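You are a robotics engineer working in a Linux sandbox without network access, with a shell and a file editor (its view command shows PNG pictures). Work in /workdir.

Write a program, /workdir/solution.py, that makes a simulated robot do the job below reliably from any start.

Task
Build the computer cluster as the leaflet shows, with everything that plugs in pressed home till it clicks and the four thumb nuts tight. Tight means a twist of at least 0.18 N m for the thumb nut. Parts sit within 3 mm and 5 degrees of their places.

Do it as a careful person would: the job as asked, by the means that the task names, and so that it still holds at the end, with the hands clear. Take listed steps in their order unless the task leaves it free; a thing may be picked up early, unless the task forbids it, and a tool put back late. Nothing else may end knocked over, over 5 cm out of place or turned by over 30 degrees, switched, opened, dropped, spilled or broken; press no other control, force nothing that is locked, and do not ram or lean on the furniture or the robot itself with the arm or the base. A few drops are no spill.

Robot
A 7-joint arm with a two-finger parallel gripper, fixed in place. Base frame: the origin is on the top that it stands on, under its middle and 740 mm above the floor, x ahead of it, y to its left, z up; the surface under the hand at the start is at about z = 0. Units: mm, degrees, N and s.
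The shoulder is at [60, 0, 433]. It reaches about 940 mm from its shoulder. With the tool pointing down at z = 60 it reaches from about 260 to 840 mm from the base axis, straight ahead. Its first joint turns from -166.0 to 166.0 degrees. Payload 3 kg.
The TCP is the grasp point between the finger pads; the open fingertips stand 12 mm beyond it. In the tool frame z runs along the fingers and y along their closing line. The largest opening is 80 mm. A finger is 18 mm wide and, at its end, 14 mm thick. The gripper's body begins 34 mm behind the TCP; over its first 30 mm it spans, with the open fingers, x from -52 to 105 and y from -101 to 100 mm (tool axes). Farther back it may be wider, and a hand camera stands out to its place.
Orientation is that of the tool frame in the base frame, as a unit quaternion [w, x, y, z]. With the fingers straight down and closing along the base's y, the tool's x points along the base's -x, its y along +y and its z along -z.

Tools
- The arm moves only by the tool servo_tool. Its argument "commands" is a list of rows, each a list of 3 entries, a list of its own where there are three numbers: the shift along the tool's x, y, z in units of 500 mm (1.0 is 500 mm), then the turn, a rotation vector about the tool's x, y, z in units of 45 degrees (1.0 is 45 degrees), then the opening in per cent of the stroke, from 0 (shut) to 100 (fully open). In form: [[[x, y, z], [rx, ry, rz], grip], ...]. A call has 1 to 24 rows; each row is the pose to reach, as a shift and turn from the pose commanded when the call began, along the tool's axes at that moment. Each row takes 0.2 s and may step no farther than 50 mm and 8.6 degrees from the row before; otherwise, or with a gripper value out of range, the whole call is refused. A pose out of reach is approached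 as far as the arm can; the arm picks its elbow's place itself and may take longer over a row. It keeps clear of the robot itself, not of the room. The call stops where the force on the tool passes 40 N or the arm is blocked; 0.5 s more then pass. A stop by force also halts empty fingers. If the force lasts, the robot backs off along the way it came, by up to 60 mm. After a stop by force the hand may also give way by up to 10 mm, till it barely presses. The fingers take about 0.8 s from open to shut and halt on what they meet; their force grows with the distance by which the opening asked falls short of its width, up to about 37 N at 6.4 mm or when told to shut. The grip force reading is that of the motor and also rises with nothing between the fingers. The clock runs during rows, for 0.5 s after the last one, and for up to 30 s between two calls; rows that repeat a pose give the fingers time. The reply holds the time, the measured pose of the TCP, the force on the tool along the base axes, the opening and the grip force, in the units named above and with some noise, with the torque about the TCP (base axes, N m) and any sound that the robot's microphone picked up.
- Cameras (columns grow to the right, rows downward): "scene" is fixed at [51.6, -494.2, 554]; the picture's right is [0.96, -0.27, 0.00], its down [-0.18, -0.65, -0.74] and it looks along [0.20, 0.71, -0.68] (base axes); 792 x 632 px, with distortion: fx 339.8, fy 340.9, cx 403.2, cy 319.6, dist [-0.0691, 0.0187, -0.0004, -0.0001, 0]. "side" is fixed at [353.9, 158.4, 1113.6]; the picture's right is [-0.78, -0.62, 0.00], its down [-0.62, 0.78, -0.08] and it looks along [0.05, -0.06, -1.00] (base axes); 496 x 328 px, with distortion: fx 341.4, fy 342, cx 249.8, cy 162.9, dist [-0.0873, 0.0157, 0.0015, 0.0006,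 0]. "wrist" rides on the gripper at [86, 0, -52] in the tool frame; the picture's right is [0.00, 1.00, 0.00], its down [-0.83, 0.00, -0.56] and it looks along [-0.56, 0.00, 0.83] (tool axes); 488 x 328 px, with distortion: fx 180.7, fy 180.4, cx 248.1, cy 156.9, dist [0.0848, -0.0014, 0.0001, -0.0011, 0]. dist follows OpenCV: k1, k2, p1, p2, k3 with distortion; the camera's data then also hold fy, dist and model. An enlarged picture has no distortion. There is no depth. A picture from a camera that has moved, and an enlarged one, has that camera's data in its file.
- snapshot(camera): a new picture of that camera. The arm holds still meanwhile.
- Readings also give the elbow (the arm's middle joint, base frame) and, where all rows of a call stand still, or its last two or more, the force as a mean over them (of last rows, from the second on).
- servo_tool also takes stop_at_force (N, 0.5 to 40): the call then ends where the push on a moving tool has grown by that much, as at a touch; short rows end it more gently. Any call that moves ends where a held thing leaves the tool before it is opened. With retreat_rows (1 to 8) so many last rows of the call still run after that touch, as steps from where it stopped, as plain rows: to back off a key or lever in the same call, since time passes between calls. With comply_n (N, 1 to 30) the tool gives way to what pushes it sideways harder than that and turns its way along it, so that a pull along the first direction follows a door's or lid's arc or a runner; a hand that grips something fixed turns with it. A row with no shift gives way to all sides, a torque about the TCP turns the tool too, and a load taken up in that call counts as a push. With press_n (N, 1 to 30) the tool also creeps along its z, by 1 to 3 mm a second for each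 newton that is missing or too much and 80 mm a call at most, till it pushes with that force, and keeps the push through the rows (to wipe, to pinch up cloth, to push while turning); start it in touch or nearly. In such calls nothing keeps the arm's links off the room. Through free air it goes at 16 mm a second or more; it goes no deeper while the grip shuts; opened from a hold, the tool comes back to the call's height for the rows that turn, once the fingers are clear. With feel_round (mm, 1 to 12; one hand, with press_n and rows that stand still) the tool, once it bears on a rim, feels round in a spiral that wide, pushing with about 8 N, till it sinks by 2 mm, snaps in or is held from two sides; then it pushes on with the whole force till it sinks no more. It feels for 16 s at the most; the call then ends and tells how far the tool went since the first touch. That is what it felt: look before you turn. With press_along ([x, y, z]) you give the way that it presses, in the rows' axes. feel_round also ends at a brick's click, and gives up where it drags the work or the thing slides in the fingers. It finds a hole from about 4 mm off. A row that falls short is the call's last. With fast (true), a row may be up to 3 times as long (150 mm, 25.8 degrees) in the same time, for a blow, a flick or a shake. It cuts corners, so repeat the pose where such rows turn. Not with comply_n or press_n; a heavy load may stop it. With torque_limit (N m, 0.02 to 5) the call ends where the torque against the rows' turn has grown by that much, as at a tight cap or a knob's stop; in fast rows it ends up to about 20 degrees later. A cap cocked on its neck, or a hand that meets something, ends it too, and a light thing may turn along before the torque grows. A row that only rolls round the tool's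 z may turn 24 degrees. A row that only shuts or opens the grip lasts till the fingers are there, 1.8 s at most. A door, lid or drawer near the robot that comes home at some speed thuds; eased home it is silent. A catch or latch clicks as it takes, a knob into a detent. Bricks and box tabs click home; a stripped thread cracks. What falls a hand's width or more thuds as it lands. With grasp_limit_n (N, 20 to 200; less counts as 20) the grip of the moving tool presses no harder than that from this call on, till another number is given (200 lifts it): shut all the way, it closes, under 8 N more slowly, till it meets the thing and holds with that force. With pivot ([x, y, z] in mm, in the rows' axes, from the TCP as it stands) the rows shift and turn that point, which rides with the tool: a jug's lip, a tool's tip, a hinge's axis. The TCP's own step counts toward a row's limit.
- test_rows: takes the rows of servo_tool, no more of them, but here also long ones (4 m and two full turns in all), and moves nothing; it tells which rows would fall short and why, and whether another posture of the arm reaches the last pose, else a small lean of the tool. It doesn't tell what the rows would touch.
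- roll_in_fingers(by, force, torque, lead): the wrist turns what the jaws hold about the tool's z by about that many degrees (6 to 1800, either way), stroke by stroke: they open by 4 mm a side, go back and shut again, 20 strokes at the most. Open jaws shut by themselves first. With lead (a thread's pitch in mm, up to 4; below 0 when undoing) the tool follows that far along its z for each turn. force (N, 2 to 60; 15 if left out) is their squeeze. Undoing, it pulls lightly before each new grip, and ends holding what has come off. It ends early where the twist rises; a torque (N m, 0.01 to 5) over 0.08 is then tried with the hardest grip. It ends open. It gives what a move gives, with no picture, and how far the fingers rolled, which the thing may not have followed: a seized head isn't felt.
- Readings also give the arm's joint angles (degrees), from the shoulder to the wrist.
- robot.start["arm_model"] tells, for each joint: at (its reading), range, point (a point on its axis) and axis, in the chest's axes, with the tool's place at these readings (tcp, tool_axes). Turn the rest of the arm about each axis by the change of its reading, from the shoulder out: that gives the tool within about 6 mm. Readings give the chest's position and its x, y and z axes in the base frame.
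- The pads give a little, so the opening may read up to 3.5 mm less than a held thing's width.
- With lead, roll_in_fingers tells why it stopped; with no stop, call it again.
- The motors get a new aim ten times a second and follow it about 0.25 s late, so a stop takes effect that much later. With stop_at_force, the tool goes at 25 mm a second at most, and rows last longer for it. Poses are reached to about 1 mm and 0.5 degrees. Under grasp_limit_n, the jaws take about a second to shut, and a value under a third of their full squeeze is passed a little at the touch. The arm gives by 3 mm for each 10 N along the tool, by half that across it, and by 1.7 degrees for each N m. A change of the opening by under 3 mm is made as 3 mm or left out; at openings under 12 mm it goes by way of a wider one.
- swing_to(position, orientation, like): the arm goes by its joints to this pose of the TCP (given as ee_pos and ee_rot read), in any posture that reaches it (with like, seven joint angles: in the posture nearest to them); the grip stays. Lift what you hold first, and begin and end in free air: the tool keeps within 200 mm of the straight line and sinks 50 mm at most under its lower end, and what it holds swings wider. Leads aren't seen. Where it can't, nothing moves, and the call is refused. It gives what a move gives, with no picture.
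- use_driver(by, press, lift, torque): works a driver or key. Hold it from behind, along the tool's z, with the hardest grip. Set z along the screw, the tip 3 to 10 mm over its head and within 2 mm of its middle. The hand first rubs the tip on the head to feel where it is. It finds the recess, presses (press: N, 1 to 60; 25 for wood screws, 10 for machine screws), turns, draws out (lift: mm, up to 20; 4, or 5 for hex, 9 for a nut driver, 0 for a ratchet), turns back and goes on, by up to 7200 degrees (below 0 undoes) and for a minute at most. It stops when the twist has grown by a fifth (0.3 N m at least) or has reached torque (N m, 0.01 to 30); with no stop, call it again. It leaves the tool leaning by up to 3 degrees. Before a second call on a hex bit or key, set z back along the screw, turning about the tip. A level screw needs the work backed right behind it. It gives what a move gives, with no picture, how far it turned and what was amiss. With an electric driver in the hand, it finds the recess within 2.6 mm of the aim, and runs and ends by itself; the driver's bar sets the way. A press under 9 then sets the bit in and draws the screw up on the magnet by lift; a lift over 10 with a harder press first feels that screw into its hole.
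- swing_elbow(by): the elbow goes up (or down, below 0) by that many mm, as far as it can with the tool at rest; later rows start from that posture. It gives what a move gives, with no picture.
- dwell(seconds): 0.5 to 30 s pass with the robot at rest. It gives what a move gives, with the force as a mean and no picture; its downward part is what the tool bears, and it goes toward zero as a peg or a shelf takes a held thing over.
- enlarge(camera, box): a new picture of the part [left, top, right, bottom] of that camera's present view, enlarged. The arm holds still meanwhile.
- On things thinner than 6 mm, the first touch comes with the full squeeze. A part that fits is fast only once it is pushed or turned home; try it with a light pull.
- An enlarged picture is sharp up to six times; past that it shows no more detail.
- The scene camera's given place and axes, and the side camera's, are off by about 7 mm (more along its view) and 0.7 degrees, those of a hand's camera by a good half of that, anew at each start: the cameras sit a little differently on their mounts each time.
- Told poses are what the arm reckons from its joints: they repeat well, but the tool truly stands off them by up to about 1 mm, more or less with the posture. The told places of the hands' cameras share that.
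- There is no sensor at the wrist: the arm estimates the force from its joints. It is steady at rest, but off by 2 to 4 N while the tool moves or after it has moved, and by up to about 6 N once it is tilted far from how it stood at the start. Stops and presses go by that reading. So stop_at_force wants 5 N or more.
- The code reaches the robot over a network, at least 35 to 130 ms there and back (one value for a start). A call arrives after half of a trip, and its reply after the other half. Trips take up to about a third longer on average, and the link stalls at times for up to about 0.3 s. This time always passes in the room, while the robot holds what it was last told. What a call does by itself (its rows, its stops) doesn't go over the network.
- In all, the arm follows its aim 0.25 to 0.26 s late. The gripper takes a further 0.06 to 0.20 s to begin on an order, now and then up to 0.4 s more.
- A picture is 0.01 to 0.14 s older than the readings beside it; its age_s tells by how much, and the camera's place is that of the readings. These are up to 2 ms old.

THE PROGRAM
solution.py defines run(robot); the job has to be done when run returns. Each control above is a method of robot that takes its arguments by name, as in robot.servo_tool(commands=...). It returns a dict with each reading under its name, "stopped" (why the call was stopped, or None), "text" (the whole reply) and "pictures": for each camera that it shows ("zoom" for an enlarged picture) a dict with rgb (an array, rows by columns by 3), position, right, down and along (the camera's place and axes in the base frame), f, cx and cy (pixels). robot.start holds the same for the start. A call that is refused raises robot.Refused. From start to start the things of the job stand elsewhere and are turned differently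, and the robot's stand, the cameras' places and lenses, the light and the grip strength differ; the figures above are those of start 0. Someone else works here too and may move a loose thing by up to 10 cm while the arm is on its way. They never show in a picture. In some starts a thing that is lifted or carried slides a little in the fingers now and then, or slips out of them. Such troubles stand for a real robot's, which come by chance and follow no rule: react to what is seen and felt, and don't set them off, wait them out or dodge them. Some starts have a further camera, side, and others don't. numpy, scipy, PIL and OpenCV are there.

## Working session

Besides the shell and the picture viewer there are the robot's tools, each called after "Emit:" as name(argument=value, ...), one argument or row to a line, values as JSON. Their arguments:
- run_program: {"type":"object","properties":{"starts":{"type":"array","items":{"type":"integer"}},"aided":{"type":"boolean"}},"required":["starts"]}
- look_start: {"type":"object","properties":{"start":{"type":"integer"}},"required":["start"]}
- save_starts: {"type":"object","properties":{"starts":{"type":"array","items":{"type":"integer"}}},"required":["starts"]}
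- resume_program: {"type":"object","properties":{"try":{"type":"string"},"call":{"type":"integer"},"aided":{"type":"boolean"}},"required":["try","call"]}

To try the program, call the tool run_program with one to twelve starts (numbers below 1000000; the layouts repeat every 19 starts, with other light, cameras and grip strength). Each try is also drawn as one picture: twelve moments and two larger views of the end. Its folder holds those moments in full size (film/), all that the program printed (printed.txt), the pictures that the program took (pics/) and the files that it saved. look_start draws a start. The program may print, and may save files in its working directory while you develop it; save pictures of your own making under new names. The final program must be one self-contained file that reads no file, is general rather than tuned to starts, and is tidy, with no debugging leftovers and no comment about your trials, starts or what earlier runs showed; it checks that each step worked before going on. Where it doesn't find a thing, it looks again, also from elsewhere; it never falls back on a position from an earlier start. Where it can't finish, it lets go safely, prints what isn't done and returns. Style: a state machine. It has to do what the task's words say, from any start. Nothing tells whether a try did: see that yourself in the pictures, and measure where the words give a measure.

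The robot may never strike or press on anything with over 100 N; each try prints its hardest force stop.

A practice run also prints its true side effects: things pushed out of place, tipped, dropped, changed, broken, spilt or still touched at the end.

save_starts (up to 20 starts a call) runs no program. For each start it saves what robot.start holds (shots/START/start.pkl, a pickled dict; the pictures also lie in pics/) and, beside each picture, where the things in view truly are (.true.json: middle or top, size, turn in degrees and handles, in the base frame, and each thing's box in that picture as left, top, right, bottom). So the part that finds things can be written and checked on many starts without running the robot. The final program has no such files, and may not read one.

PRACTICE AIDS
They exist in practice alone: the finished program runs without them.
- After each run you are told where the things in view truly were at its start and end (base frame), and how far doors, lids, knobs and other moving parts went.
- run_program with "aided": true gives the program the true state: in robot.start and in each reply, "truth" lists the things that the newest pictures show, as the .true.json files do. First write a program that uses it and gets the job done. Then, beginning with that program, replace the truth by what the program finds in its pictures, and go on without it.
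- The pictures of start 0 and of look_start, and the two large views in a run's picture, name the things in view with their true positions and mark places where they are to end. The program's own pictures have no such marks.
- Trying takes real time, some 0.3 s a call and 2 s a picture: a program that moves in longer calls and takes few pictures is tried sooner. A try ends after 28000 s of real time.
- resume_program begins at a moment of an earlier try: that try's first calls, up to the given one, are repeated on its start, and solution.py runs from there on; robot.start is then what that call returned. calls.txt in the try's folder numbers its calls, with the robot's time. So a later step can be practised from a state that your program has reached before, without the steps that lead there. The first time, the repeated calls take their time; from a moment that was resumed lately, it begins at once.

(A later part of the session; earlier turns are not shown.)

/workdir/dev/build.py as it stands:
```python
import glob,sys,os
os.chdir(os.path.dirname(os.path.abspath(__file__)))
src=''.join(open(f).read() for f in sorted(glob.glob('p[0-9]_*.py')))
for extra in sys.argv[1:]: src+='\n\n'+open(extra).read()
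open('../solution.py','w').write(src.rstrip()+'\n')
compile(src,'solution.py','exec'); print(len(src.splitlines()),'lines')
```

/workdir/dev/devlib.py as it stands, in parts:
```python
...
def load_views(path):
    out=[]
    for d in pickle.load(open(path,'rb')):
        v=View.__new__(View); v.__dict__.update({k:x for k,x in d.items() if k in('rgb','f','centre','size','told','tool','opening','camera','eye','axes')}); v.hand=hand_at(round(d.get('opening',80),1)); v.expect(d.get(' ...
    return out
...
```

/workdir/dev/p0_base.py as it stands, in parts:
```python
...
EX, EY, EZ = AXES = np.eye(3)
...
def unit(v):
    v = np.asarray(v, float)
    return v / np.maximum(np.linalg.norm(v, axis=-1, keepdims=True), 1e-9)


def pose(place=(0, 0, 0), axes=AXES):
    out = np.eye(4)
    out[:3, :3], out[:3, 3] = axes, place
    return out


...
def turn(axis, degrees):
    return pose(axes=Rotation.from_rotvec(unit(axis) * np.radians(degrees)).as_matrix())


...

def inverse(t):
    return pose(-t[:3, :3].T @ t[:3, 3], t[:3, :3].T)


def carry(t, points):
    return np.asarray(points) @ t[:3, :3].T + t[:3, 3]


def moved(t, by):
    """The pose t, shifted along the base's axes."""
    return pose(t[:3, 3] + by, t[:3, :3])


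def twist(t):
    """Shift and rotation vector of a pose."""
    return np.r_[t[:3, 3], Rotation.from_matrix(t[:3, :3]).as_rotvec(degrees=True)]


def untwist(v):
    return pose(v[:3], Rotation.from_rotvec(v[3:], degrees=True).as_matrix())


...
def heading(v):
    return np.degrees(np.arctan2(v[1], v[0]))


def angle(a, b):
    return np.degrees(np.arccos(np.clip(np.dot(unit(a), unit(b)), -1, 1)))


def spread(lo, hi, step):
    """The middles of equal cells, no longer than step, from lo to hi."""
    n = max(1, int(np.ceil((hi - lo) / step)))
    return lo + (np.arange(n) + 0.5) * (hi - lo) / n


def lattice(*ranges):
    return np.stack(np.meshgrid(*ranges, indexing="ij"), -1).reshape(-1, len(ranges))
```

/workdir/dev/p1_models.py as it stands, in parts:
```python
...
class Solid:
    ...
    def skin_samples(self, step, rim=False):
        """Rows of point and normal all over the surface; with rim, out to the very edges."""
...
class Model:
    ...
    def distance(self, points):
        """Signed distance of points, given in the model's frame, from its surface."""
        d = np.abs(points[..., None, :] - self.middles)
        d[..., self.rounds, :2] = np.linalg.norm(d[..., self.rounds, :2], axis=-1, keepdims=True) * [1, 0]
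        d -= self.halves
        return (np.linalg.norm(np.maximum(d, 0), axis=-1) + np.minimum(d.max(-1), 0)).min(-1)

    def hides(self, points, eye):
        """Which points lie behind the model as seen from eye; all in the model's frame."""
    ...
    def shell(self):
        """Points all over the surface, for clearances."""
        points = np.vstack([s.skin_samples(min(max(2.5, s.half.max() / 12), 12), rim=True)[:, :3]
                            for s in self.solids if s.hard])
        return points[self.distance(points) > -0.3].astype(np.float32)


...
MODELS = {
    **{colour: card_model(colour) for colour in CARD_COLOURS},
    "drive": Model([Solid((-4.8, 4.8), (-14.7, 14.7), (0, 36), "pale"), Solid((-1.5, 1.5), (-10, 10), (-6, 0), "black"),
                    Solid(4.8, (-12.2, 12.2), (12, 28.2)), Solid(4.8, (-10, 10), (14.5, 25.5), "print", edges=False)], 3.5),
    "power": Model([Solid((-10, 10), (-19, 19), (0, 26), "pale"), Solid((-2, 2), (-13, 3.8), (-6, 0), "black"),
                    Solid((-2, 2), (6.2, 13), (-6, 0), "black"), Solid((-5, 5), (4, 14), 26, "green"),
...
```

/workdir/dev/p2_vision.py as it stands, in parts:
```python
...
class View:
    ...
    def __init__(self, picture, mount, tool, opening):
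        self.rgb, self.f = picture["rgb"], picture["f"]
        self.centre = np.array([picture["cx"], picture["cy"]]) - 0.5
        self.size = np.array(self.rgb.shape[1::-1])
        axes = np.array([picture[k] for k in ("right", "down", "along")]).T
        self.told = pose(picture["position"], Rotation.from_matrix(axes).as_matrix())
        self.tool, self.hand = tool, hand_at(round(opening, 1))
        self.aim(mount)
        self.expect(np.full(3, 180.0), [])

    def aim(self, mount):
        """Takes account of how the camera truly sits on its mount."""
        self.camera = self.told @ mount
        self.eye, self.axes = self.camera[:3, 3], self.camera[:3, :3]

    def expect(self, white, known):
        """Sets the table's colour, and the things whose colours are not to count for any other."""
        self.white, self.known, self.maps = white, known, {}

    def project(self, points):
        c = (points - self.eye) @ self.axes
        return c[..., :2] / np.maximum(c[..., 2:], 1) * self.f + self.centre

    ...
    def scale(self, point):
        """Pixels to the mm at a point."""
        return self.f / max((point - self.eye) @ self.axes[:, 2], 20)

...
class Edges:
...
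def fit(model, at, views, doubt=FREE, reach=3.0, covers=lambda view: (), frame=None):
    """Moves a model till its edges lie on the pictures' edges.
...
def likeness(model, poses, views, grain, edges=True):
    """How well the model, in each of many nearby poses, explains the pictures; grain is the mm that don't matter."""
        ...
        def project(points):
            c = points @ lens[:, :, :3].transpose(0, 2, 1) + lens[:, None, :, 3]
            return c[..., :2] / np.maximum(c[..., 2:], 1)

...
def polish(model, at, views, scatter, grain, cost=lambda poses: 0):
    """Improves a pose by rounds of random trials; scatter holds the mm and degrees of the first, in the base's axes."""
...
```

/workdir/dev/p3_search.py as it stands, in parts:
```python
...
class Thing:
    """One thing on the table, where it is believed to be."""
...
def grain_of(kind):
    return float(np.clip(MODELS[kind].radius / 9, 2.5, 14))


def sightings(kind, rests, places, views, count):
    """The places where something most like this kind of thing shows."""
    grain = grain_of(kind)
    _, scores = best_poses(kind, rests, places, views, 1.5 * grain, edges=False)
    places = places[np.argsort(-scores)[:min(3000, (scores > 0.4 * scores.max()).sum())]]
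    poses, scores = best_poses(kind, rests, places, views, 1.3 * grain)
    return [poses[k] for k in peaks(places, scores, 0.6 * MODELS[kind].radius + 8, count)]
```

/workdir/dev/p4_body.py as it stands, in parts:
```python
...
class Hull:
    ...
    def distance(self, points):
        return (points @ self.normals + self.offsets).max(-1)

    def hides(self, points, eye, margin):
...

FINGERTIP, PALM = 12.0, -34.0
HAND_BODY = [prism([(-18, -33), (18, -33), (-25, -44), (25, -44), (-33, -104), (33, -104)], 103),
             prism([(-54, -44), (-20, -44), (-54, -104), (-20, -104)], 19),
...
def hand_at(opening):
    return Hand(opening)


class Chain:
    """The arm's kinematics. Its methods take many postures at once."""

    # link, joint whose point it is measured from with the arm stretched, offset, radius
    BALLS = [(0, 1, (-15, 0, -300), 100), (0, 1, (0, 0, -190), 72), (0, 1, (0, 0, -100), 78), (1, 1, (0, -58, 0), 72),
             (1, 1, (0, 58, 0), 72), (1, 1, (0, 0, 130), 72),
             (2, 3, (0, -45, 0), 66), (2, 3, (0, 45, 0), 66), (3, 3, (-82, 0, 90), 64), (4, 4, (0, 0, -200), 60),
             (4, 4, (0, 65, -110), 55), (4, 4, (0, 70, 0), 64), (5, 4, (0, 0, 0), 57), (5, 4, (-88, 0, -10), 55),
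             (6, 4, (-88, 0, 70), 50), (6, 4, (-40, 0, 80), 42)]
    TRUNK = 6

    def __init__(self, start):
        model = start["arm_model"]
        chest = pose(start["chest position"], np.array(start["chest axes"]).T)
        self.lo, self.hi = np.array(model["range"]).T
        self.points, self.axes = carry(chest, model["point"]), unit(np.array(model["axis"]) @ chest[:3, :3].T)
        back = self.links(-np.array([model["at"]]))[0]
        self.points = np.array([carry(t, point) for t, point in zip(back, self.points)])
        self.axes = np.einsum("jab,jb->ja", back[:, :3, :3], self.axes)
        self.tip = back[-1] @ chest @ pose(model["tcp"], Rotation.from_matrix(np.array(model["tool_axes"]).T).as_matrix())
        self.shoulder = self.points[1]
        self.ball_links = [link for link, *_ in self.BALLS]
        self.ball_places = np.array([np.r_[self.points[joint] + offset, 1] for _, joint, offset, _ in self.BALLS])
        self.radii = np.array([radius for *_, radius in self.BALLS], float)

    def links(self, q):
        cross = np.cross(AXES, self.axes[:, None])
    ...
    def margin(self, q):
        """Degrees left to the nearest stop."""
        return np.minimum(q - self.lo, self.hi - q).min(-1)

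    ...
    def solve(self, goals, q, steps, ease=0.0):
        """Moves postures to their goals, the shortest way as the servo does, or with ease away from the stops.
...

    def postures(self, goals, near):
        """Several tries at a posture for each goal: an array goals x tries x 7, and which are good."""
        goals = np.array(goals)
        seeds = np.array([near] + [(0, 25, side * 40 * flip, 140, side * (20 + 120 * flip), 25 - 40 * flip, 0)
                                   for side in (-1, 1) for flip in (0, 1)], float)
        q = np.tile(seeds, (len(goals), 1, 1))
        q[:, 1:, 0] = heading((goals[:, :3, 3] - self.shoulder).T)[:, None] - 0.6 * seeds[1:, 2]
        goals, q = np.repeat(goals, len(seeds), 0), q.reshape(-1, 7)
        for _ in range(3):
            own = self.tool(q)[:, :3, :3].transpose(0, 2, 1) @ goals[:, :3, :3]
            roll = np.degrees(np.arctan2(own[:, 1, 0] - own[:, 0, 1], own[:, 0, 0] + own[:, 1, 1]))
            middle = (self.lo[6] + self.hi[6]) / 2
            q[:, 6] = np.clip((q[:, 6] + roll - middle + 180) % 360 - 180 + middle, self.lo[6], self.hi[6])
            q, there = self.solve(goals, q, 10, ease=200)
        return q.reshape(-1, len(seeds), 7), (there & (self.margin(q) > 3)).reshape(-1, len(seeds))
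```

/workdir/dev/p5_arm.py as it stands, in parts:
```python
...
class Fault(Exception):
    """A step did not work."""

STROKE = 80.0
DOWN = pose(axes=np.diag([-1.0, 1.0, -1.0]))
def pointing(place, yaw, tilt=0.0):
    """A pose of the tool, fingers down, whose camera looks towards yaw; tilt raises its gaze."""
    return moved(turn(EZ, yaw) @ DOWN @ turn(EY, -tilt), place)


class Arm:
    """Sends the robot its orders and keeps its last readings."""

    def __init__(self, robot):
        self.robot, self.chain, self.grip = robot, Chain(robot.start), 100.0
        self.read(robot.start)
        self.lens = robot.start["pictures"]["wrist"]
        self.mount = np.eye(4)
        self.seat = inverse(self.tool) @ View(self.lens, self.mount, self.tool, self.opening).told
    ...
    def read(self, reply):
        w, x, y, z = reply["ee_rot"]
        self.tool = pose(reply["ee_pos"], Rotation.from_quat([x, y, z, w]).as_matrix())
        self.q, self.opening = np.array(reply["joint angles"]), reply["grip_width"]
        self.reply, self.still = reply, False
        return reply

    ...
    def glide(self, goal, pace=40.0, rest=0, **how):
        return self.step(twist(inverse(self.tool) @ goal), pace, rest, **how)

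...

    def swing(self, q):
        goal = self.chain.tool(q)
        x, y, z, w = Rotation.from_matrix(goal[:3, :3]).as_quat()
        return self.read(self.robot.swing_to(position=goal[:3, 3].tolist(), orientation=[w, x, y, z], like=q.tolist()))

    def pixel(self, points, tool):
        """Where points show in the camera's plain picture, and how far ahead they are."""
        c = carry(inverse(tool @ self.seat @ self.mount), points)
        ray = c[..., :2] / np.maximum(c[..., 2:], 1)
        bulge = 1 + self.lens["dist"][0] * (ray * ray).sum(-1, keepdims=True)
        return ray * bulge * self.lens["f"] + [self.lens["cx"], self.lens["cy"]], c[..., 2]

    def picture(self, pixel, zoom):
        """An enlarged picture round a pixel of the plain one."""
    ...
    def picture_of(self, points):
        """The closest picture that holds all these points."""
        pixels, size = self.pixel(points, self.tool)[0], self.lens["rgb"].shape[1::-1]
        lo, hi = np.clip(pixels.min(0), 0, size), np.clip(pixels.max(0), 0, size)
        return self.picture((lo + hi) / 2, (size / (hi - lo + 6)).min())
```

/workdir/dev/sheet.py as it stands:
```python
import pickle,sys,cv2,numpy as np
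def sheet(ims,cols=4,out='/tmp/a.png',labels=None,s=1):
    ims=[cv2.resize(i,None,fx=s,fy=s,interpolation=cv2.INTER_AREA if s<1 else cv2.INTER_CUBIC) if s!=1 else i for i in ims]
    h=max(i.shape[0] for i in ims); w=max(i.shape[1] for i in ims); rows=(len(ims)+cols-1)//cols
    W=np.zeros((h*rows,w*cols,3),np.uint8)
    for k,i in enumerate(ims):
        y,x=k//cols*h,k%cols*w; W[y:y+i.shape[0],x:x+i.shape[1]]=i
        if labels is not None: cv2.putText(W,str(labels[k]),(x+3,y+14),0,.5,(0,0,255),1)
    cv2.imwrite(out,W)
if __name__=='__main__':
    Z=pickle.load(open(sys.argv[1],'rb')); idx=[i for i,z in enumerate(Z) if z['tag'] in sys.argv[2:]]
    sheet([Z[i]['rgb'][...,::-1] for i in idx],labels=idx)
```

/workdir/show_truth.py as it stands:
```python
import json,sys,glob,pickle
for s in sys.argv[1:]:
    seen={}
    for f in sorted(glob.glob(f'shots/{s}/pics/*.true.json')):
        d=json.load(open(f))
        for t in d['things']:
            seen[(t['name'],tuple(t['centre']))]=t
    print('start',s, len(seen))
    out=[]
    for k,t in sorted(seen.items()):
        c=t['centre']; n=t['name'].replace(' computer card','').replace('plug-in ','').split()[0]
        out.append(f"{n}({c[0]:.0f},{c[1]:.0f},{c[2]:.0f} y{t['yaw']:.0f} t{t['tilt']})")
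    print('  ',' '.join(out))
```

```bash
cd /workdir/dev && python3 - <<'EOF'
s=open('p1_models.py').read()
s=s.replace('s.skin_samples(min(max(2.5, s.half.max() / 12), 12), rim=True)','s.skin_samples(np.clip(s.half.max() / 4, 3.5, 14), rim=True)')
open('p1_models.py','w').write(s)
s=open('p0_base.py').read()
s=s.replace('''def inverse(t):
    return pose(-t[:3, :3].T @ t[:3, 3], t[:3, :3].T)


def carry(t, points):
    return np.asarray(points) @ t[:3, :3].T + t[:3, 3]
''','''def inverse(t):
    return np.linalg.inv(t)


def carry(t, points):
    """Points as a pose carries them; with several poses, one set of points for each."""
    return np.asarray(points) @ np.swapaxes(t[..., :3, :3], -1, -2) + (t[:3, 3] if t.ndim == 2 else t[:, None, :3, 3])
''')
open('p0_base.py','w').write(s)
s=open('p4_body.py').read()
s=s.replace('''        return (points @ self.normals + self.offsets).max(-1)
''','''        return (self.normals.T @ points.reshape(-1, 3).T + self.offsets[:, None]).max(0).reshape(points.shape[:-1])
''')
open('p4_body.py','w').write(s)
EOF
mv p5_arm.py p6_arm.py
cat > p5_room.py <<'EOF'
# ----------------------------------------------------------------------------- room to move

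FAR = 30.0
WALL = 225.0  # behind the leaflet's lower edge
DOWN = pose(axes=np.diag([-1.0, 1.0, -1.0]))


def pointing(place, yaw, tilt=0.0):
    """A pose of the tool, fingers down, whose camera looks towards yaw; tilt raises its gaze."""
    return moved(turn(EZ, yaw) @ DOWN @ turn(EY, -tilt), place)


class Room:
    """The things round the robot, and the room that they leave it."""

    def __init__(self, chain):
        self.chain, self.things = chain, [Thing("stand", UPRIGHT)]

    def of(self, *kinds):
        return [thing for thing in self.things if thing.kind in kinds]

    def but(self, *skipped):
        return [thing for thing in self.things if thing not in skipped]

    def wall_gap(self, points):
        gap = np.full(points.shape[:-1], np.inf)
        for leaflet in self.of("leaflet"):
            gap = WALL - (points - leaflet.at[:3, 3]) @ unit(leaflet.at[:3, 1] * [1, 1, 0])
        return gap

    def hand_gaps(self, tools, opening, things):
        """How near the hand comes in each pose to each thing that is not far; None stands for the wall and the robot."""
        hand, backs = hand_at(round(opening, 1)), inverse(tools)
        corners = carry(tools, hand.corners)
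        trunk = hand.distance(carry(backs, self.chain.trunk)) - self.chain.radii[:Chain.TRUNK]
        gaps = {None: np.minimum(self.wall_gap(corners).min(1), trunk.min(1)).clip(None, FAR)}
        lo, hi = corners.min(1) - FAR, corners.max(1) + FAR
        for thing in things:
            box = carry(thing.at, thing.model.corners)
            rows = ((box.max(0) > lo) & (box.min(0) < hi)).all(1)
            if rows.any():
                points = carry(thing.at, thing.model.shell)
                points = points[((points > lo[rows].min(0)) & (points < hi[rows].max(0))).all(1)]
                gaps[thing] = np.full(len(tools), FAR)
                gaps[thing][rows] = np.minimum(hand.distance(carry(backs[rows], points)).min(1, initial=FAR),
                                               thing.distance(corners[rows]).min(1))
        return gaps

    def load_gaps(self, model, poses, things):
        """The same for a thing in the hand."""
        points = carry(poses, model.shell[::1 + len(model.shell) // 400])
        lo, hi = points.min(1) - FAR, points.max(1) + FAR
        gaps = {None: self.wall_gap(points).min(1).clip(None, FAR)}
        for thing in things:
            box = carry(thing.at, thing.model.corners)
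            rows = ((box.max(0) > lo) & (box.min(0) < hi)).all(1)
            if rows.any():
                gaps[thing] = np.full(len(poses), FAR)
                gaps[thing][rows] = thing.distance(points[rows]).min(1).clip(None, FAR)
        return gaps

    def arm_gap(self, q):
        """How near the arm's links come to anything, in each posture."""
        balls, radii = self.chain.balls(q)[:, Chain.TRUNK:], self.chain.radii[Chain.TRUNK:]
        gap = np.minimum(balls[..., 2], self.wall_gap(balls))
        for thing in self.of("stand", "leaflet", "base"):
            gap = np.minimum(gap, thing.distance(balls))
        trunk = np.linalg.norm(balls[:, 3:, None] - self.chain.trunk, axis=-1) - self.chain.radii[:Chain.TRUNK]
        gap[:, 3:] = np.minimum(gap[:, 3:], trunk.min(-1))
        return (gap - radii).min(1)

    def air(self, tools, opening, load):
        """The room all round the hand and its load (a thing and the tool's pose in its frame), in each pose."""
        things = self.but(load and load[0])
        gaps = [*self.hand_gaps(tools, opening, things).values(), tools[:, 2, 3] - 2 * FINGERTIP]
        if load:
            model, poses = load[0].model, tools @ inverse(load[1])
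            gaps += [*self.load_gaps(model, poses, things).values(), carry(poses, model.corners)[..., 2].min(1)]
        return np.min(gaps, axis=0)

    def swing_is_free(self, a, b, opening, load):
        """Whether the arm can go straight by its joints from one posture to another."""
        q = np.linspace(a, b, 9)
        corners = carry(self.chain.tool(q), hand_at(STROKE).corners)
        length = np.linalg.norm(np.diff(corners, axis=0), axis=2).max(1).sum()
        q = np.linspace(a, b, 3 + int(length / 25))
        air = np.minimum(self.air(self.chain.tool(q), opening, load), self.arm_gap(q) + 10)
        way = np.linspace(0, length, len(q))
        return (air >= np.minimum(np.minimum(air[0] + 0.1 * way, air[-1] + 0.1 * way[::-1]) - 4, 25)).all()

    def refuge(self, q, height):
        """A posture like this one, but well up in the air."""
        tool = self.chain.tool(q)
        out = (tool[:3, 3] - self.chain.shoulder) * [1, 1, 0]
        place = self.chain.shoulder * [1, 1, 0] + unit(out) * np.clip(np.linalg.norm(out), 380, 500) + height * EZ
        return self.chain.solve(pose(place, tool[:3, :3])[None], q[None], 15)[0][0]

    def route(self, a, b, opening, load):
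        """The postures by way of which the arm gets from a to b, or None."""
        detours = [[]]
        for height in (240, 380):
            up, over = self.refuge(a, height), self.refuge(b, height)
            detours += [[up], [over], [up, over]]
        for start, end in itertools.product((up, np.r_[up[0], HOME[1:]]), (over, np.r_[over[0], HOME[1:]])):
            detours += [[up, start, end, over]]
        for detour in detours:
            stops = [a, *detour, b]
            if all(self.swing_is_free(p, q, opening, load) for p, q in zip(stops, stops[1:])):
                return [stop for p, q in zip(stops, stops[1:]) for stop in self.chain.legs(p, q)]
        return None

    def follow(self, paths, near):
        """For each path of the tool the best posture at its start from which the arm follows it, and its cost."""
        paths = np.array(paths)
        q, good = self.chain.postures(paths[:, -1], near)
        shape, q, good = good.shape, q.reshape(-1, 7), good.ravel()
        strain = self.chain.strain(q)[0]
        for k in range(paths.shape[1] - 1, -1, -1):
            q, there = self.chain.solve(np.repeat(paths[:, k], shape[1], 0), q, 4)
            good &= there & (self.chain.margin(q) > 3) & (self.arm_gap(q) > 5)
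        cost = np.where(good, strain + self.chain.strain(q)[0] + np.abs(q - near).max(1) / 200, np.inf).reshape(shape)
        return q.reshape(*shape, 7)[np.arange(len(paths)), cost.argmin(1)], cost.min(1)

    def hidden(self, points, eye):
        """Which points the leaflet, the stand or the robot's trunk hide from an eye."""
        sight = unit(eye - points)[:, None]
        way = self.chain.trunk - points[:, None]
        behind = (np.linalg.norm(np.cross(way, sight), axis=-1) < self.chain.radii[:Chain.TRUNK]) & ((way * sight).sum(-1) > 0)
        behind = behind.any(1)
        for thing in self.of("stand", "leaflet"):
            back = inverse(thing.at)
            behind |= thing.model.hides(carry(back, points), carry(back, eye))
        return behind


EOF
python3 - <<'EOF'
s=open('/workdir/dev/p4_body.py').read()
s=s.replace('''FINGERTIP, PALM = 12.0, -34.0
''','''FINGERTIP, PALM, STROKE = 12.0, -34.0, 80.0
HOME = np.array([0, -20, 0, 135, 0, 65, 0.0])
''')
s=s.replace('''        self.radii = np.array([radius for *_, radius in self.BALLS], float)
''','''        self.radii = np.array([radius for *_, radius in self.BALLS], float)
        self.trunk = self.ball_places[:self.TRUNK, :3]
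''')
s=s.replace('''    BALLS = [(0, 1, (-15, 0, -300), 100), (0, 1, (0, 0, -190), 72), (0, 1, (0, 0, -100), 78), (1, 1, (0, -58, 0), 72),
             (1, 1, (0, 58, 0), 72), (1, 1, (0, 0, 130), 72),
''','''    BALLS = [(0, 1, (-15, 0, -300), 100), (0, 1, (0, 0, -190), 72), (0, 1, (0, 0, -100), 82), (0, 1, (0, 0, 0), 110),
''')
s=s.replace("TRUNK = 6","TRUNK = 4")
s=s.replace('''    def postures(self''','''    def legs(self, a, b):
        """Postures that split a swing into parts in which the tool stays near the straight line."""
        places = self.tool(np.linspace(a, b, 9))[:, :3, 3]
        stray = np.linalg.norm(places - np.linspace(places[0], places[-1], 9), axis=1).max()
        if stray > 150 or places[:, 2].min() < min(places[0, 2], places[-1, 2]) - 30:
            return self.legs(a, (a + b) / 2) + self.legs((a + b) / 2, b)
        return [b] if np.abs(a - b).max() > 0.05 else []

    def postures(self''')
open('/workdir/dev/p4_body.py','w').write(s)
s=open('/workdir/dev/p6_arm.py').read()
a=s.index('STROKE = 80.0'); b=s.index('class Arm:')
s=s[:a]+s[b:]
s=s.replace('''    def swing(self, q):
        goal = self.chain.tool(q)
''','''    def swing(self, goal, q):
''')
open('/workdir/dev/p6_arm.py','w').write(s)
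EOF
sed -n 1,30p p6_arm.py
```

```text
# ----------------------------------------------------------------------------- the robot's controls

class Fault(Exception):
    """A step did not work."""


class Arm:
    """Sends the robot its orders and keeps its last readings."""

    def __init__(self, robot):
        self.robot, self.chain, self.grip = robot, Chain(robot.start), 100.0
        self.read(robot.start)
        self.lens = robot.start["pictures"]["wrist"]
        self.mount = np.eye(4)
        self.seat = inverse(self.tool) @ View(self.lens, self.mount, self.tool, self.opening).told
        self.still = True

    def read(self, reply):
        w, x, y, z = reply["ee_rot"]
        self.tool = pose(reply["ee_pos"], Rotation.from_quat([x, y, z, w]).as_matrix())
        self.q, self.opening = np.array(reply["joint angles"]), reply["grip_width"]
        self.reply, self.still = reply, False
        return reply

    def rows(self, twists, **how):
        commands = [[(v[:3] / 500).tolist(), (v[3:] / 45).tolist(), self.grip] for v in np.array(twists, float)]
        return self.read(self.robot.servo_tool(commands=commands, **how))

    def step(self, way, pace=40.0, rest=0, **how):
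        """Moves straight by a twist in the tool's frame, pace mm to a row, and rests for some rows."""
```

```bash
cd /workdir/dev && cat calib0.py; cat /workdir/runs/007_start9/calls.txt | head -20; python3 - <<'EOF'
import sys; sys.path.insert(0,'/workdir/dev')
from devlib import *
V=load_views('/workdir/runs/007_start9/wide.pkl')
for v in V[:4]: print(v.f,v.centre,v.size,v.axes[:,2])
print(np.load('x8.npy'))
EOF
```

```text
import pickle,numpy as np,cv2
from grid import rect
from scipy.optimize import least_squares
from scipy.spatial.transform import Rotation as Rot
Z=pickle.load(open('../runs/006_start8/pics.pkl','rb'))
def corrected(z,x):
    A=np.array([z['right'],z['down'],z['along']]); u,_,v=np.linalg.svd(A); A=u@v
    o=dict(z); o['position']=z['position']+A.T@x[:3]; B=Rot.from_rotvec(x[3:]).as_matrix().T@A
    o['right'],o['down'],o['along']=B; return o
def ground(z,px,h):
    A=np.array([z['right'],z['down'],z['along']]); d=np.c_[(px-[z['cx'],z['cy']])/z['f'],np.ones(len(px))]@A
    return z['position']+d*((h-z['position'][2])/d[:,2])[:,None]
def proj(z,P):
    A=np.array([z['right'],z['down'],z['along']]); c=(P-z['position'])@A.T; return c[...,:2]/c[...,2:]*z['f']+[z['cx'],z['cy']]
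if __name__=='__main__':
  idx=[2,3,4,6,7,8,10,11,12,14]; x=np.zeros(9); x[6]=2
  for it in range(3):
    R=[]; s=3
    for i in idx:
        im=rect(corrected(Z[i],x[:6]),[521,258,x[6]],[1,0,0],[0,1,0],(-140,140),(-140,140),s,grid=False)
        f=im.astype('f'); g=((f[...,1]>f[...,2]*1.15)&(f[...,1]>f[...,0]*1.05)).astype('u1'); g=cv2.erode(cv2.morphologyEx(g,cv2.MORPH_CLOSE,np.ones((7,7))),np.ones((5,5)))
        G=f.mean(2); G=cv2.GaussianBlur(G,(0,0),1.5)-cv2.GaussianBlur(G,(0,0),4); R.append((G,g))
    M=[]; w=20; m=40 if it==0 else 6
    for a in range(len(idx)):
        for b in range(a+1,len(idx)):
            for v in range(70,770,24):
                for u in range(70,770,24):
                    if R[a][1][v-w:v+w,u-w:u+w].mean()<.98 or R[b][1][v-w:v+w,u-w:u+w].mean()<(.5 if it==0 else .98): continue
                    c=cv2.matchTemplate(R[b][0][v-w-m:v+w+m,u-w-m:u+w+m],R[a][0][v-w:v+w,u-w:u+w],cv2.TM_CCOEFF_NORMED); _,mx,_,(j,k)=cv2.minMaxLoc(c)
                    if mx<.6 or not(0<j<2*m and 0<k<2*m): continue
                    dj=.5*(c[k,j-1]-c[k,j+1])/(c[k,j-1]-2*mx+c[k,j+1]); dk=.5*(c[k-1,j]-c[k+1,j])/(c[k-1,j]-2*mx+c[k+1,j])
                    Pa=np.array([521-140+u/s,258-140+v/s,x[6]]); Pb=Pa+[(j+dj-m)/s,(k+dk-m)/s,0]
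                    M.append((a,b,proj(corrected(Z[idx[a]],x[:6]),Pa),proj(corrected(Z[idx[b]],x[:6]),Pb)))
    A=np.array([m[0] for m in M]);B=np.array([m[1] for m in M]);pa=np.array([m[2] for m in M]);pb=np.array([m[3] for m in M])
    def res(x):
        Pa=np.zeros((len(M),3));Pb=Pa.copy()
        for k,i in enumerate(idx):
            z=corrected(Z[i],x[:6]); Pa[A==k]=ground(z,pa[A==k]+.5,2); Pb[B==k]=ground(z,pb[B==k]+.5,2)
        return np.r_[(Pa-Pb)[:,:2].ravel(),(x[6]-2)*30]
    r=least_squares(res,x,loss='cauchy',f_scale=.3,x_scale=[1,1,1,.003,.003,.003,1,1,1]); x=r.x
    print(len(M),x[:3].round(2),np.degrees(x[3:6]).round(3),x[6:],np.median(abs(r.fun)))
  e=r.fun[:-1].reshape(-1,2)
  for a in range(len(idx)): print(idx[a],[np.median(e[(A==a)&(B==b)],0).round(2).tolist() for b in range(len(idx)) if ((A==a)&(B==b)).sum()>3])
  np.save('x8.npy',x[:6])
1 1.2 s servo_tool
2 2.9 s swing_to
3 3.7 s servo_tool
4 3.8 s enlarge
5 3.8 s enlarge
6 3.9 s enlarge
7 3.9 s enlarge
8 6.0 s swing_to
9 6.7 s servo_tool
10 6.8 s enlarge
11 6.8 s enlarge
12 6.9 s enlarge
13 7.0 s enlarge
14 8.9 s swing_to
15 9.7 s servo_tool
16 9.7 s enlarge
17 9.8 s enlarge
18 9.8 s enlarge
19 9.9 s enlarge
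20 11.9 s swing_to
379.6 [464.4 312. ] [488 327] [ 0.22 -0.38 -0.9 ]
370.7 [458.7  79.1] [488 327] [ 0.22 -0.38 -0.9 ]
379.8 [ 36.1 311.9] [488 327] [ 0.22 -0.38 -0.9 ]
371.1 [41.2 79. ] [488 327] [ 0.22 -0.38 -0.9 ]
[ 0.77 -2.17  7.33 -0.01 -0.    0.  ]
```

```bash
cd /workdir && df -h . | tail -1; du -sh runs/*; ls runs/007_start9 runs/007_start9/pics | head -20; ls runs/007_start9/pics | wc -l; python3 show_truth.py $(seq 0 18) | grep -o -E "(carrier|fan)\([^)]*\)" | paste - - 
```

```text
/dev/vda        252G  1.9G   80G   3% /
1.2M	runs/002_start1
14M	runs/003_start3
18M	runs/004_start3
18M	runs/005_start5
63M	runs/006_start8
8.2M	runs/006_start9
23M	runs/007_start0
24M	runs/007_start13
24M	runs/007_start3
23M	runs/007_start9
runs/007_start9:
calls.txt
film
film.png
pics
printed.txt
solution.py
wide.pkl

runs/007_start9/pics:
000_scene.json
000_scene.png
000_side.json
000_side.png
000_wrist.json
000_wrist.png
004_zoom.json
004_zoom.png
005_zoom.json
005_zoom.png
60
carrier(629,271,6 y-137 t0)	fan(190,-113,12 y-142 t0)
carrier(126,445,6 y-168 t0)	fan(248,-114,12 y-90 t0)
carrier(174,440,6 y-107 t0)	fan(217,-116,12 y-94 t0)
carrier(167,629,6 y-113 t0)	fan(217,65,12 y-111 t0)
carrier(249,664,6 y-87 t0)	fan(235,84,12 y-106 t0)
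carrier(193,410,6 y39 t0)	fan(146,-254,12 y-104 t0)
carrier(121,332,6 y-40 t0)	fan(159,-322,12 y-93 t0)
carrier(396,249,6 y-128 t0)	fan(129,-183,12 y-129 t0)
carrier(521,258,6 y-116 t0)	fan(147,-206,12 y-131 t0)
carrier(224,361,6 y-100 t0)	fan(169,-254,12 y-111 t0)
carrier(161,365,6 y-50 t0)	fan(134,-232,12 y-98 t0)
carrier(208,531,6 y-91 t0)	fan(229,-35,12 y-94 t0)
carrier(135,343,6 y-8 t0)	fan(188,-249,12 y-62 t0)
carrier(219,427,6 y-113 t0)	fan(152,-256,12 y-102 t0)
carrier(86,293,6 y-165 t0)	fan(175,-261,12 y-79 t0)
carrier(537,323,6 y-147 t0)	fan(186,-119,12 y-136 t0)
carrier(197,613,6 y-85 t0)	fan(198,81,12 y-91 t0)
carrier(66,358,6 y13 t0)	fan(190,-144,12 y-83 t0)
carrier(248,335,6 y-88 t0)	fan(184,-213,12 y-110 t0)
```

```bash
cd /workdir/dev && python3 - <<'EOF'
s=open('p5_room.py').read()
s=s.replace('''        gaps = [*self.hand_gaps(tools, opening, things).values(), tools[:, 2, 3] - 2 * FINGERTIP]
''','''        gaps = [*self.hand_gaps(tools, opening, things).values(), lowest(tools, hand_at(round(opening, 1)).corners)]
''')
s=s.replace("carry(poses, model.corners)[..., 2].min(1)]","lowest(poses, model.corners)]")
s=s.replace('''class Room:''','''def lowest(poses, points):
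    return carry(poses, points)[..., 2].min(-1)


class Room:''')
s=s.replace('''    def hand_gaps(self''','''    def places(self, step):
        """Places all over the part of the table that the arm can reach."""
        places = lattice(np.arange(0, 1000, step), np.arange(-900, 900, step), [0.0])
        behind = WALL - self.wall_gap(places) if self.of("leaflet") else 0
        reach = np.linalg.norm((places - self.chain.shoulder)[:, :2], axis=1)
        return places[(behind < WALL) & (behind > WALL - 800) & (reach < 900) & (reach > 90)]

    def hand_gaps(self''')
open('p5_room.py','w').write(s)
EOF
cat > p7_eyes.py <<'EOF'
# ----------------------------------------------------------------------------- going and looking

FURNITURE = ("board", "leaflet", "deck", "base", "card tray", "power tray")
LEANS = [np.eye(4)] + [turn(carry(turn(EZ, azimuth), EX), lean) for lean in (20, 40) for azimuth in range(0, 360, 60)]


class Worker(Arm):
    """The arm in its room: it gets about and looks at things."""

    def __init__(self, robot):
        super().__init__(robot)
        self.room, self.load, self.white = Room(self.chain), None, None

    def travel(self, goal, q):
        stops = self.room.route(self.q, q, self.opening, self.load)
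        if stops is None:
            raise Fault("no free way")
        for stop in stops[:-1]:
            self.swing(self.chain.tool(stop), stop)
        self.swing(goal, q)

    def survey(self, zoom, attempt=0):
        """Pictures of the whole table, once from the right and once from the left; each attempt from other places."""
        views, size = [], np.array(self.lens["rgb"].shape[1::-1])
        tiles = lattice(*(spread(0, end, 0.93 * end / zoom) for end in size))
        for side in (-1, 1):
            eye = np.array([(380, 150, 600), (470, 230, 560), (330, 260, 560)][attempt % 3]) * [1, side, 1]
            places = self.room.places(30)
            places = places[~self.room.hidden(places, eye)]
            for yaw in (60 * side, 0, -60 * side):
                tool = pointing(0 * EZ, yaw, -10)
                tool = moved(tool, eye - (tool @ self.seat)[:3, 3])
                (q,), (cost,) = self.room.follow([[tool]], self.q)
                if cost == np.inf:
                    continue
                self.travel(tool, q)
                for tile in tiles:
                    back = inverse(self.tool)
                    seen = (np.abs(self.pixel(places, self.tool)[0] - tile) < 0.48 * size / zoom).all(1)
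                    seen[seen] = ~hand_at(STROKE).hides(carry(back, places[seen]), carry(back, eye))
                    own = np.abs((heading((places - eye).T) - yaw + 180) % 360 - 180) < 45
                    if (seen & (own | (yaw * (places - eye)[:, 1] > 0) & (places[:, 0] < eye[0] + 100))).any():
                        views.append(self.picture(tile, zoom))
                        places = places[~seen]
        return views

    def look_round(self, points, height, count):
        """Pictures of some points from several sides, the TCP about height away from them."""
        middle, views = points.mean(0), []
        tools = np.array([moved(lean @ pointing(height * EZ, yaw), middle) for lean in LEANS for yaw in range(0, 360, 45)])
        tools = tools[self.room.air(tools, self.opening, self.load) > 15]
        eyes = (tools @ self.seat)[:, :3, 3]
        cost = np.array([6 * self.room.hidden(points, eye).mean() for eye in eyes]) + 3 * (1 + tools[:, 2, 2])
        for _ in range(count):
            q, effort = self.room.follow(tools[:, None], self.q)
            best = np.argmin(cost + effort)
            if cost[best] + effort[best] == np.inf:
                raise Fault("no place to look from")
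            self.travel(tools[best], q[best])
            views.append(self.picture_of(points))
            cost += np.array([max(0, 36 - angle(eye - middle, eyes[best] - middle)) / 6 for eye in eyes])
        return views

    def calibrate(self, board):
        """Finds how the camera sits on its mount, from pictures of the board."""
        model, corners = board.model, carry(board.at, board.model.corners)
        views = self.look_round(corners, 250, 4) + self.look_round(corners, 150, 4)
        for reach in (10.0, 3.0, 1.5):
            marks, fits = model.corners * [0.6, 0.6, 1], []
            for view in views:
                at = polish(model, board.at, [view], (reach / 2,) * 3 + (0.01, 0.01, reach / 5), 0.4 * reach) if reach > 5 else board.at
                at, support = fit(model, at, [view], (30, 30, 30, 1, 1, 30), min(reach, 4))
                fits.append((view.project(carry(at, marks)), support / view.scale(board.middle)))

            def errors(x):
                at, rows = board.at @ untwist(x[6:]), []
                for view, (pixels, weight) in zip(views, fits):
                    view.aim(untwist(x[:6]))
                    rows += list(weight * (view.project(carry(at, marks)) - pixels).ravel())
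                return np.r_[rows, x[:6] / [20, 20, 20, 2, 2, 2], 0.5 * carry(at, model.corners[::2])[:, 2]]

            x = least_squares(errors, np.r_[twist(self.mount), np.zeros(6)], loss="soft_l1", f_scale=0.2).x
            miss = np.median(np.abs(errors(x)))
            self.mount, board.at = untwist(x[:6]), board.at @ untwist(x[6:])
            log('calib', reach, x[:6], miss, [round(w * v.scale(board.middle), 2) for v, (_, w) in zip(views, fits)])
        return views


EOF
cat > x_log.py <<'EOF'
import pickle, time
np.set_printoptions(precision=2, suppress=True, linewidth=200)
LOG = open('log.txt', 'w')
def log(*a):
    print(*a, file=LOG, flush=True)
def dump(name, views, **more):
    keys = ('rgb','f','centre','size','told','tool','opening','camera','eye','axes','white')
    pickle.dump([{k: x for k, x in v.__dict__.items() if k in keys} for v in views], open(name + '.pkl', 'wb'))
    if more: pickle.dump(more, open(name + '_more.pkl', 'wb'))
EOF
cat > x_survey.py <<'EOF'
def table_white(views):
    px=np.vstack([v.rgb[::8,::8].reshape(-1,3) for v in views]).astype(float); b=px.sum(1); lo,hi=np.percentile(b,[55,85])
    return np.median(px[(b>=lo)&(b<=hi)],0)
def run(robot):
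    w=Worker(robot); t0=time.time()
    w.glide(moved(w.tool,[0,0,100]))
    views=w.survey(2); w.white=table_white(views); log('white',w.white,len(views),time.time()-t0)
    for kind in FURNITURE:
        for v in views: v.expect(w.white,w.room.things)
        g=grain_of(kind); out=[]
        for at in sightings(kind,RESTS.get(kind,[UPRIGHT]),w.room.places(1.3*g),views,4):
            at=polish(MODELS[kind],at,views,(g,g,.01,.01,.01,5),g*.7); out.append((likeness(MODELS[kind],at[None],views,g*.4)[0],at))
        out.sort(key=lambda o:-o[0]); w.room.things.append(Thing(kind,out[0][1]))
        log(kind,f'{time.time()-t0:.1f}s',' | '.join(f'{sc:.2f} {carry(at,MODELS[kind].middle)[:2].round()} {heading(at[:,0]):.0f}' for sc,at in out))
    board=w.room.of('board')[0]; first=board.at
    close=w.calibrate(board); log(time.time()-t0,w.reply['time'])
    for v in views: v.aim(w.mount)
    dump('coarse',views); dump('calib',close,first=first)
    fine=w.survey(5); log(len(fine),time.time()-t0,w.reply['time'])
    dump('fine',fine,mount=w.mount,white=w.white,things=[(t.kind,t.at) for t in w.room.things])
EOF
sed -i 's/self.tool, self.hand = tool, hand_at(round(opening, 1))/self.tool, self.opening, self.hand = tool, opening, hand_at(round(opening, 1))/' p2_vision.py
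python3 build.py x_log.py x_survey.py
```

```text
1161 lines
```

Emit:
run_program(
  starts=[0,13,16],
)

```text
start 0: the program ran to its end; ended at 100 s after 128 calls; force stops 0; side effects: none; picture: runs/008_start0/film.png
truly, at the start (base frame, mm): carrier board middle [629.0, 271.0, 6.0], turned -137.0 degrees; spacer tube middle [274.0, 39.0, 30.0], turned 78.0 degrees; spacer tube middle [469.0, -354.0, 30.0], turned -46.0 degrees; spacer tube middle [517.0, -157.0, 30.0], turned 167.0 degrees; spacer tube middle [430.0, -266.0, 7.0], turned 49.0 degrees; fan deck middle [190.0, -113.0, 12.0], turned -142.0 degrees; red computer card middle [587.0, -33.0, 8.0], turned -149.0 degrees; plug-in drive middle [360.0, 223.0, 5.0], turned -63.0 degrees; yellow computer card middle [648.0, 67.0, 15.0], turned 54.0 degrees; plug-in drive middle [417.0, 293.0, 5.0], turned 65.0 degrees; blue computer card middle [455.0, -101.0, 8.0], turned 140.0 degrees; plug-in drive middle [520.0, 324.0, 5.0], turned 14.0 degrees; purple computer card middle [636.0, 31.0, 8.0], turned 139.0 degrees; plug-in drive middle [873.0, 75.0, 5.0], turned 134.0 degrees; power module middle [368.0, -331.0, 10.0], turned -32.0 degrees; plug-in fuse middle [78.0, -242.0, 3.0], turned -178.0 degrees
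truly, at the end (base frame, mm): carrier board middle [629.0, 271.0, 6.0], turned -137.0 degrees; spacer tube middle [274.0, 39.0, 30.0], turned 78.0 degrees; spacer tube middle [469.0, -354.0, 30.0], turned -46.0 degrees; spacer tube middle [517.0, -157.0, 30.0], turned 167.0 degrees; spacer tube middle [430.0, -266.0, 7.0], turned 49.0 degrees; fan deck middle [190.0, -113.0, 12.0], turned -142.0 degrees; red computer card middle [587.0, -33.0, 8.0], turned -149.0 degrees; plug-in drive middle [360.0, 223.0, 5.0], turned -63.0 degrees; yellow computer card middle [648.0, 67.0, 15.0], turned 54.0 degrees; plug-in drive middle [417.0, 293.0, 5.0], turned 65.0 degrees; blue computer card middle [455.0, -101.0, 8.0], turned 140.0 degrees; plug-in drive middle [520.0, 324.0, 5.0], turned 14.0 degrees; purple computer card middle [636.0, 31.0, 8.0], turned 139.0 degrees; plug-in drive middle [873.0, 75.0, 5.0], turned 134.0 degrees; power module middle [368.0, -331.0, 10.0], turned -32.0 degrees; plug-in fuse middle [78.0, -242.0, 3.0], turned -178.0 degrees

start 13: the program ran to its end; ended at 106 s after 137 calls; force stops 0; side effects: none; picture: runs/008_start13/film.png
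truly, at the start (base frame, mm): carrier board middle [219.0, 427.0, 6.0], turned -113.0 degrees; spacer tube middle [388.0, 35.0, 30.0], turned 77.0 degrees; spacer tube middle [439.0, 83.0, 30.0], turned 66.0 degrees; spacer tube middle [295.0, -238.0, 30.0], turned 150.0 degrees; spacer tube middle [477.0, 5.0, 30.0], turned -47.0 degrees; fan deck middle [152.0, -256.0, 12.0], turned -102.0 degrees; red computer card middle [358.0, 480.0, 9.0], turned 65.0 degrees; plug-in drive middle [169.0, 237.0, 5.0], turned -94.0 degrees; yellow computer card middle [460.0, 150.0, 8.0], turned 160.0 degrees; plug-in drive middle [296.0, 412.0, 8.0], turned 155.0 degrees; blue computer card middle [185.0, 90.0, 8.0], turned 166.0 degrees; plug-in drive middle [401.0, 175.0, 5.0], turned -135.0 degrees; purple computer card middle [457.0, 449.0, 8.0], turned 21.0 degrees; plug-in drive middle [301.0, 476.0, 13.0], turned 157.0 degrees; power module middle [392.0, -451.0, 10.0], turned -155.0 degrees; plug-in fuse middle [291.0, -114.0, 3.0], turned 113.0 degrees
truly, at the end (base frame, mm): carrier board middle [219.0, 427.0, 6.0], turned -113.0 degrees; spacer tube middle [388.0, 35.0, 30.0], turned 77.0 degrees; spacer tube middle [439.0, 83.0, 30.0], turned 66.0 degrees; spacer tube middle [295.0, -238.0, 30.0], turned 150.0 degrees; spacer tube middle [477.0, 5.0, 30.0], turned -47.0 degrees; fan deck middle [152.0, -256.0, 12.0], turned -102.0 degrees; red computer card middle [358.0, 480.0, 9.0], turned 65.0 degrees; plug-in drive middle [169.0, 237.0, 5.0], turned -94.0 degrees; yellow computer card middle [460.0, 150.0, 8.0], turned 160.0 degrees; plug-in drive middle [296.0, 412.0, 8.0], turned 155.0 degrees; blue computer card middle [185.0, 90.0, 8.0], turned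 166.0 degrees; plug-in drive middle [401.0, 175.0, 5.0], turned -135.0 degrees; purple computer card middle [457.0, 449.0, 8.0], turned 21.0 degrees; plug-in drive middle [301.0, 476.0, 13.0], turned 157.0 degrees; power module middle [392.0, -451.0, 10.0], turned -155.0 degrees; plug-in fuse middle [291.0, -114.0, 3.0], turned 113.0 degrees

start 16: the program ran to its end; ended at 105 s after 138 calls; force stops 0; side effects: none; picture: runs/008_start16/film.png
truly, at the start (base frame, mm): carrier board middle [197.0, 613.0, 6.0], turned -85.0 degrees; spacer tube middle [366.0, -64.0, 30.0], turned -134.0 degrees; spacer tube middle [359.0, 60.0, 34.0], turned 64.0 degrees; spacer tube middle [575.0, 26.0, 30.0], turned 52.0 degrees; spacer tube middle [349.0, 170.0, 34.0], turned -14.0 degrees; fan deck middle [198.0, 81.0, 12.0], turned -91.0 degrees; red computer card middle [400.0, 403.0, 8.0], turned 132.0 degrees; plug-in drive middle [268.0, 582.0, 6.0], turned 5.0 degrees; yellow computer card middle [490.0, 599.0, 8.0], turned 0.0 degrees; plug-in drive middle [283.0, 769.0, 5.0], turned 43.0 degrees; blue computer card middle [503.0, 695.0, 8.0], turned -37.0 degrees; plug-in drive middle [401.0, 477.0, 5.0], turned 2.0 degrees; purple computer card middle [382.0, 577.0, 29.0], turned 130.0 degrees; plug-in drive middle [153.0, 512.0, 7.0], turned 151.0 degrees; power module middle [205.0, -110.0, 10.0], turned -23.0 degrees; plug-in fuse middle [561.0, 79.0, 3.0], turned 147.0 degrees
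truly, at the end (base frame, mm): carrier board middle [197.0, 613.0, 6.0], turned -85.0 degrees; spacer tube middle [366.0, -64.0, 30.0], turned -134.0 degrees; spacer tube middle [359.0, 60.0, 34.0], turned 64.0 degrees; spacer tube middle [575.0, 26.0, 30.0], turned 52.0 degrees; spacer tube middle [349.0, 170.0, 34.0], turned -14.0 degrees; fan deck middle [198.0, 81.0, 12.0], turned -91.0 degrees; red computer card middle [400.0, 403.0, 8.0], turned 132.0 degrees; plug-in drive middle [268.0, 582.0, 6.0], turned 5.0 degrees; yellow computer card middle [490.0, 599.0, 8.0], turned 0.0 degrees; plug-in drive middle [283.0, 769.0, 5.0], turned 43.0 degrees; blue computer card middle [503.0, 695.0, 8.0], turned -37.0 degrees; plug-in drive middle [401.0, 477.0, 5.0], turned 2.0 degrees; purple computer card middle [382.0, 577.0, 29.0], turned 130.0 degrees; plug-in drive middle [153.0, 512.0, 7.0], turned 151.0 degrees; power module middle [205.0, -110.0, 10.0], turned -23.0 degrees; plug-in fuse middle [561.0, 79.0, 3.0], turned 147.0 degrees
```

```bash
cd /workdir; tail -n 20 runs/008_start*/log.txt
```

```text
==> runs/008_start0/log.txt <==
white [157. 154. 150.] 25 28.813228368759155
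board 35.9s 0.60 [626. 267.] -137 | 0.27 [596. 239.] -136 | 0.19 [ 363. -799.] 118 | 0.14 [ 36. -99.] 98
leaflet 51.3s 0.53 [ 715. -206.] -134 | 0.12 [684. 133.] -70 | 0.11 [463.  82.] 52 | 0.00 [ 524. -264.] 22
deck 57.3s 0.54 [ 190. -110.] 39 | 0.34 [741. 164.] 40 | 0.34 [ 108. -109.] 138 | 0.26 [   7. -117.] 3
base 62.3s 0.52 [446.  49.] 45 | 0.36 [ 344. -223.] 43 | 0.29 [ 181. -111.] 37 | 0.16 [400. -33.] 107
card tray 69.9s 0.71 [731. 159.] -141 | 0.30 [ 354. -152.] -51 | 0.27 [ 33. -95.] -82 | 0.27 [ 343. -266.] 127
power tray 75.4s 0.71 [ 339. -219.] -135 | 0.56 [ 61. 109.] 91 | 0.38 [  1. -74.] -0 | 0.33 [  89. -544.] -44
calib 10.0 [ 2.03  0.87 -3.41 -0.37 -0.21 -0.19] 0.06731257613703256 [np.float64(0.87), np.float64(0.83), np.float64(0.88), np.float64(0.82), np.float64(0.84), np.float64(0.81), np.float64(0.86), np.float64(0.81)]
calib 3.0 [ 1.99  0.81 -3.41 -0.37 -0.19 -0.23] 0.06481392723448962 [np.float64(0.88), np.float64(0.85), np.float64(0.88), np.float64(0.83), np.float64(0.84), np.float64(0.84), np.float64(0.88), np.float64(0.82)]
calib 1.5 [ 1.94  0.81 -3.44 -0.38 -0.18 -0.24] 0.06478141742732318 [np.float64(0.88), np.float64(0.85), np.float64(0.88), np.float64(0.83), np.float64(0.84), np.float64(0.84), np.float64(0.88), np.float64(0.82)]
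120.39218211174011 77.6
54 174.37819051742554 98.7

==> runs/008_start13/log.txt <==
white [197. 174. 152.] 27 31.62469244003296
board 39.3s 0.56 [220. 430.] -113 | 0.18 [377. 787.] -88 | 0.16 [148.  72.] -12 | 0.12 [ 334. -792.] 89
leaflet 63.8s 0.50 [644.  67.] -90 | 0.15 [ 484. -263.] 137 | 0.14 [ 326. -223.] 86 | 0.14 [564. 282.] -93
deck 76.4s 0.58 [ 151. -257.] 78 | 0.31 [365. 364.] 64 | 0.31 [328. 737.] 180 | 0.30 [ 55. -73.] 88
base 79.6s 0.49 [284.  50.] 90 | 0.40 [ 394. -229.] 91 | 0.29 [ 156. -239.] 77 | 0.26 [359. 371.] 71
card tray 83.0s 0.72 [357. 355.] -114 | 0.56 [376. 395.] -113 | 0.35 [ 367. -182.] 8 | 0.31 [ 39. 194.] -91
power tray 85.3s 0.73 [ 398. -235.] -90 | 0.56 [ 62. 116.] 91 | 0.39 [ -5. 210.] -16 | 0.34 [ 25. -69.] 3
calib 10.0 [-1.47 -0.85  1.88  0.04  0.21 -0.31] 0.1008810794866549 [np.float64(0.84), np.float64(0.83), np.float64(0.85), np.float64(0.82), np.float64(0.84), np.float64(0.85), np.float64(0.82), np.float64(0.85)]
calib 3.0 [-1.56 -0.84  1.87  0.04  0.24 -0.34] 0.09950673187044526 [np.float64(0.83), np.float64(0.83), np.float64(0.85), np.float64(0.82), np.float64(0.84), np.float64(0.84), np.float64(0.81), np.float64(0.85)]
calib 1.5 [-1.59 -0.83  1.87  0.04  0.26 -0.36] 0.09865175937257528 [np.float64(0.83), np.float64(0.83), np.float64(0.85), np.float64(0.82), np.float64(0.84), np.float64(0.84), np.float64(0.81), np.float64(0.85)]
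129.25839138031006 79.4
61 193.43337750434875 104.4

==> runs/008_start16/log.txt <==
white [198. 200. 193.] 26 28.44756555557251
board 34.0s 0.52 [204. 615.] -85 | 0.27 [376. 802.] -71 | 0.17 [487. 694.] -90 | 0.15 [220. 819.] -102
leaflet 44.5s 0.40 [646. 349.] -90 | 0.15 [316. 197.] 91 | 0.15 [341. 666.] 14 | 0.07 [643. 608.] -113
deck 57.8s 0.50 [204.  83.] 89 | 0.42 [366. 796.] -2 | 0.31 [412. 637.] 90 | 0.25 [ 52. -81.] 88
base 63.0s 0.54 [289. 355.] 90 | 0.35 [388.  87.] 90 | 0.28 [279. 431.] 96 | 0.26 [353. 216.] 112
card tray 69.2s 0.58 [411. 630.] -90 | 0.33 [ 47. 144.] 91 | 0.30 [ 47. 192.] -91 | 0.29 [354.  78.] 1
power tray 76.3s 0.68 [391.  83.] -88 | 0.48 [ 63. 114.] 96 | 0.38 [  2. 208.] -16 | 0.35 [ 24. -74.] 5
calib 10.0 [ 0.44 -2.55  1.66  0.23  0.5  -0.09] 0.08169309088083028 [np.float64(0.87), np.float64(0.81), np.float64(0.81), np.float64(0.82), np.float64(0.8), np.float64(0.83), np.float64(0.78), np.float64(0.87)]
calib 3.0 [ 0.44 -2.53  1.64  0.23  0.49 -0.07] 0.07436124379539558 [np.float64(0.86), np.float64(0.82), np.float64(0.82), np.float64(0.82), np.float64(0.8), np.float64(0.82), np.float64(0.79), np.float64(0.85)]
calib 1.5 [ 0.4  -2.54  1.62  0.23  0.5  -0.07] 0.0745247261461555 [np.float64(0.85), np.float64(0.82), np.float64(0.82), np.float64(0.82), np.float64(0.8), np.float64(0.82), np.float64(0.79), np.float64(0.85)]
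121.30308747291565 80.4
62 182.4765419960022 104.4
```

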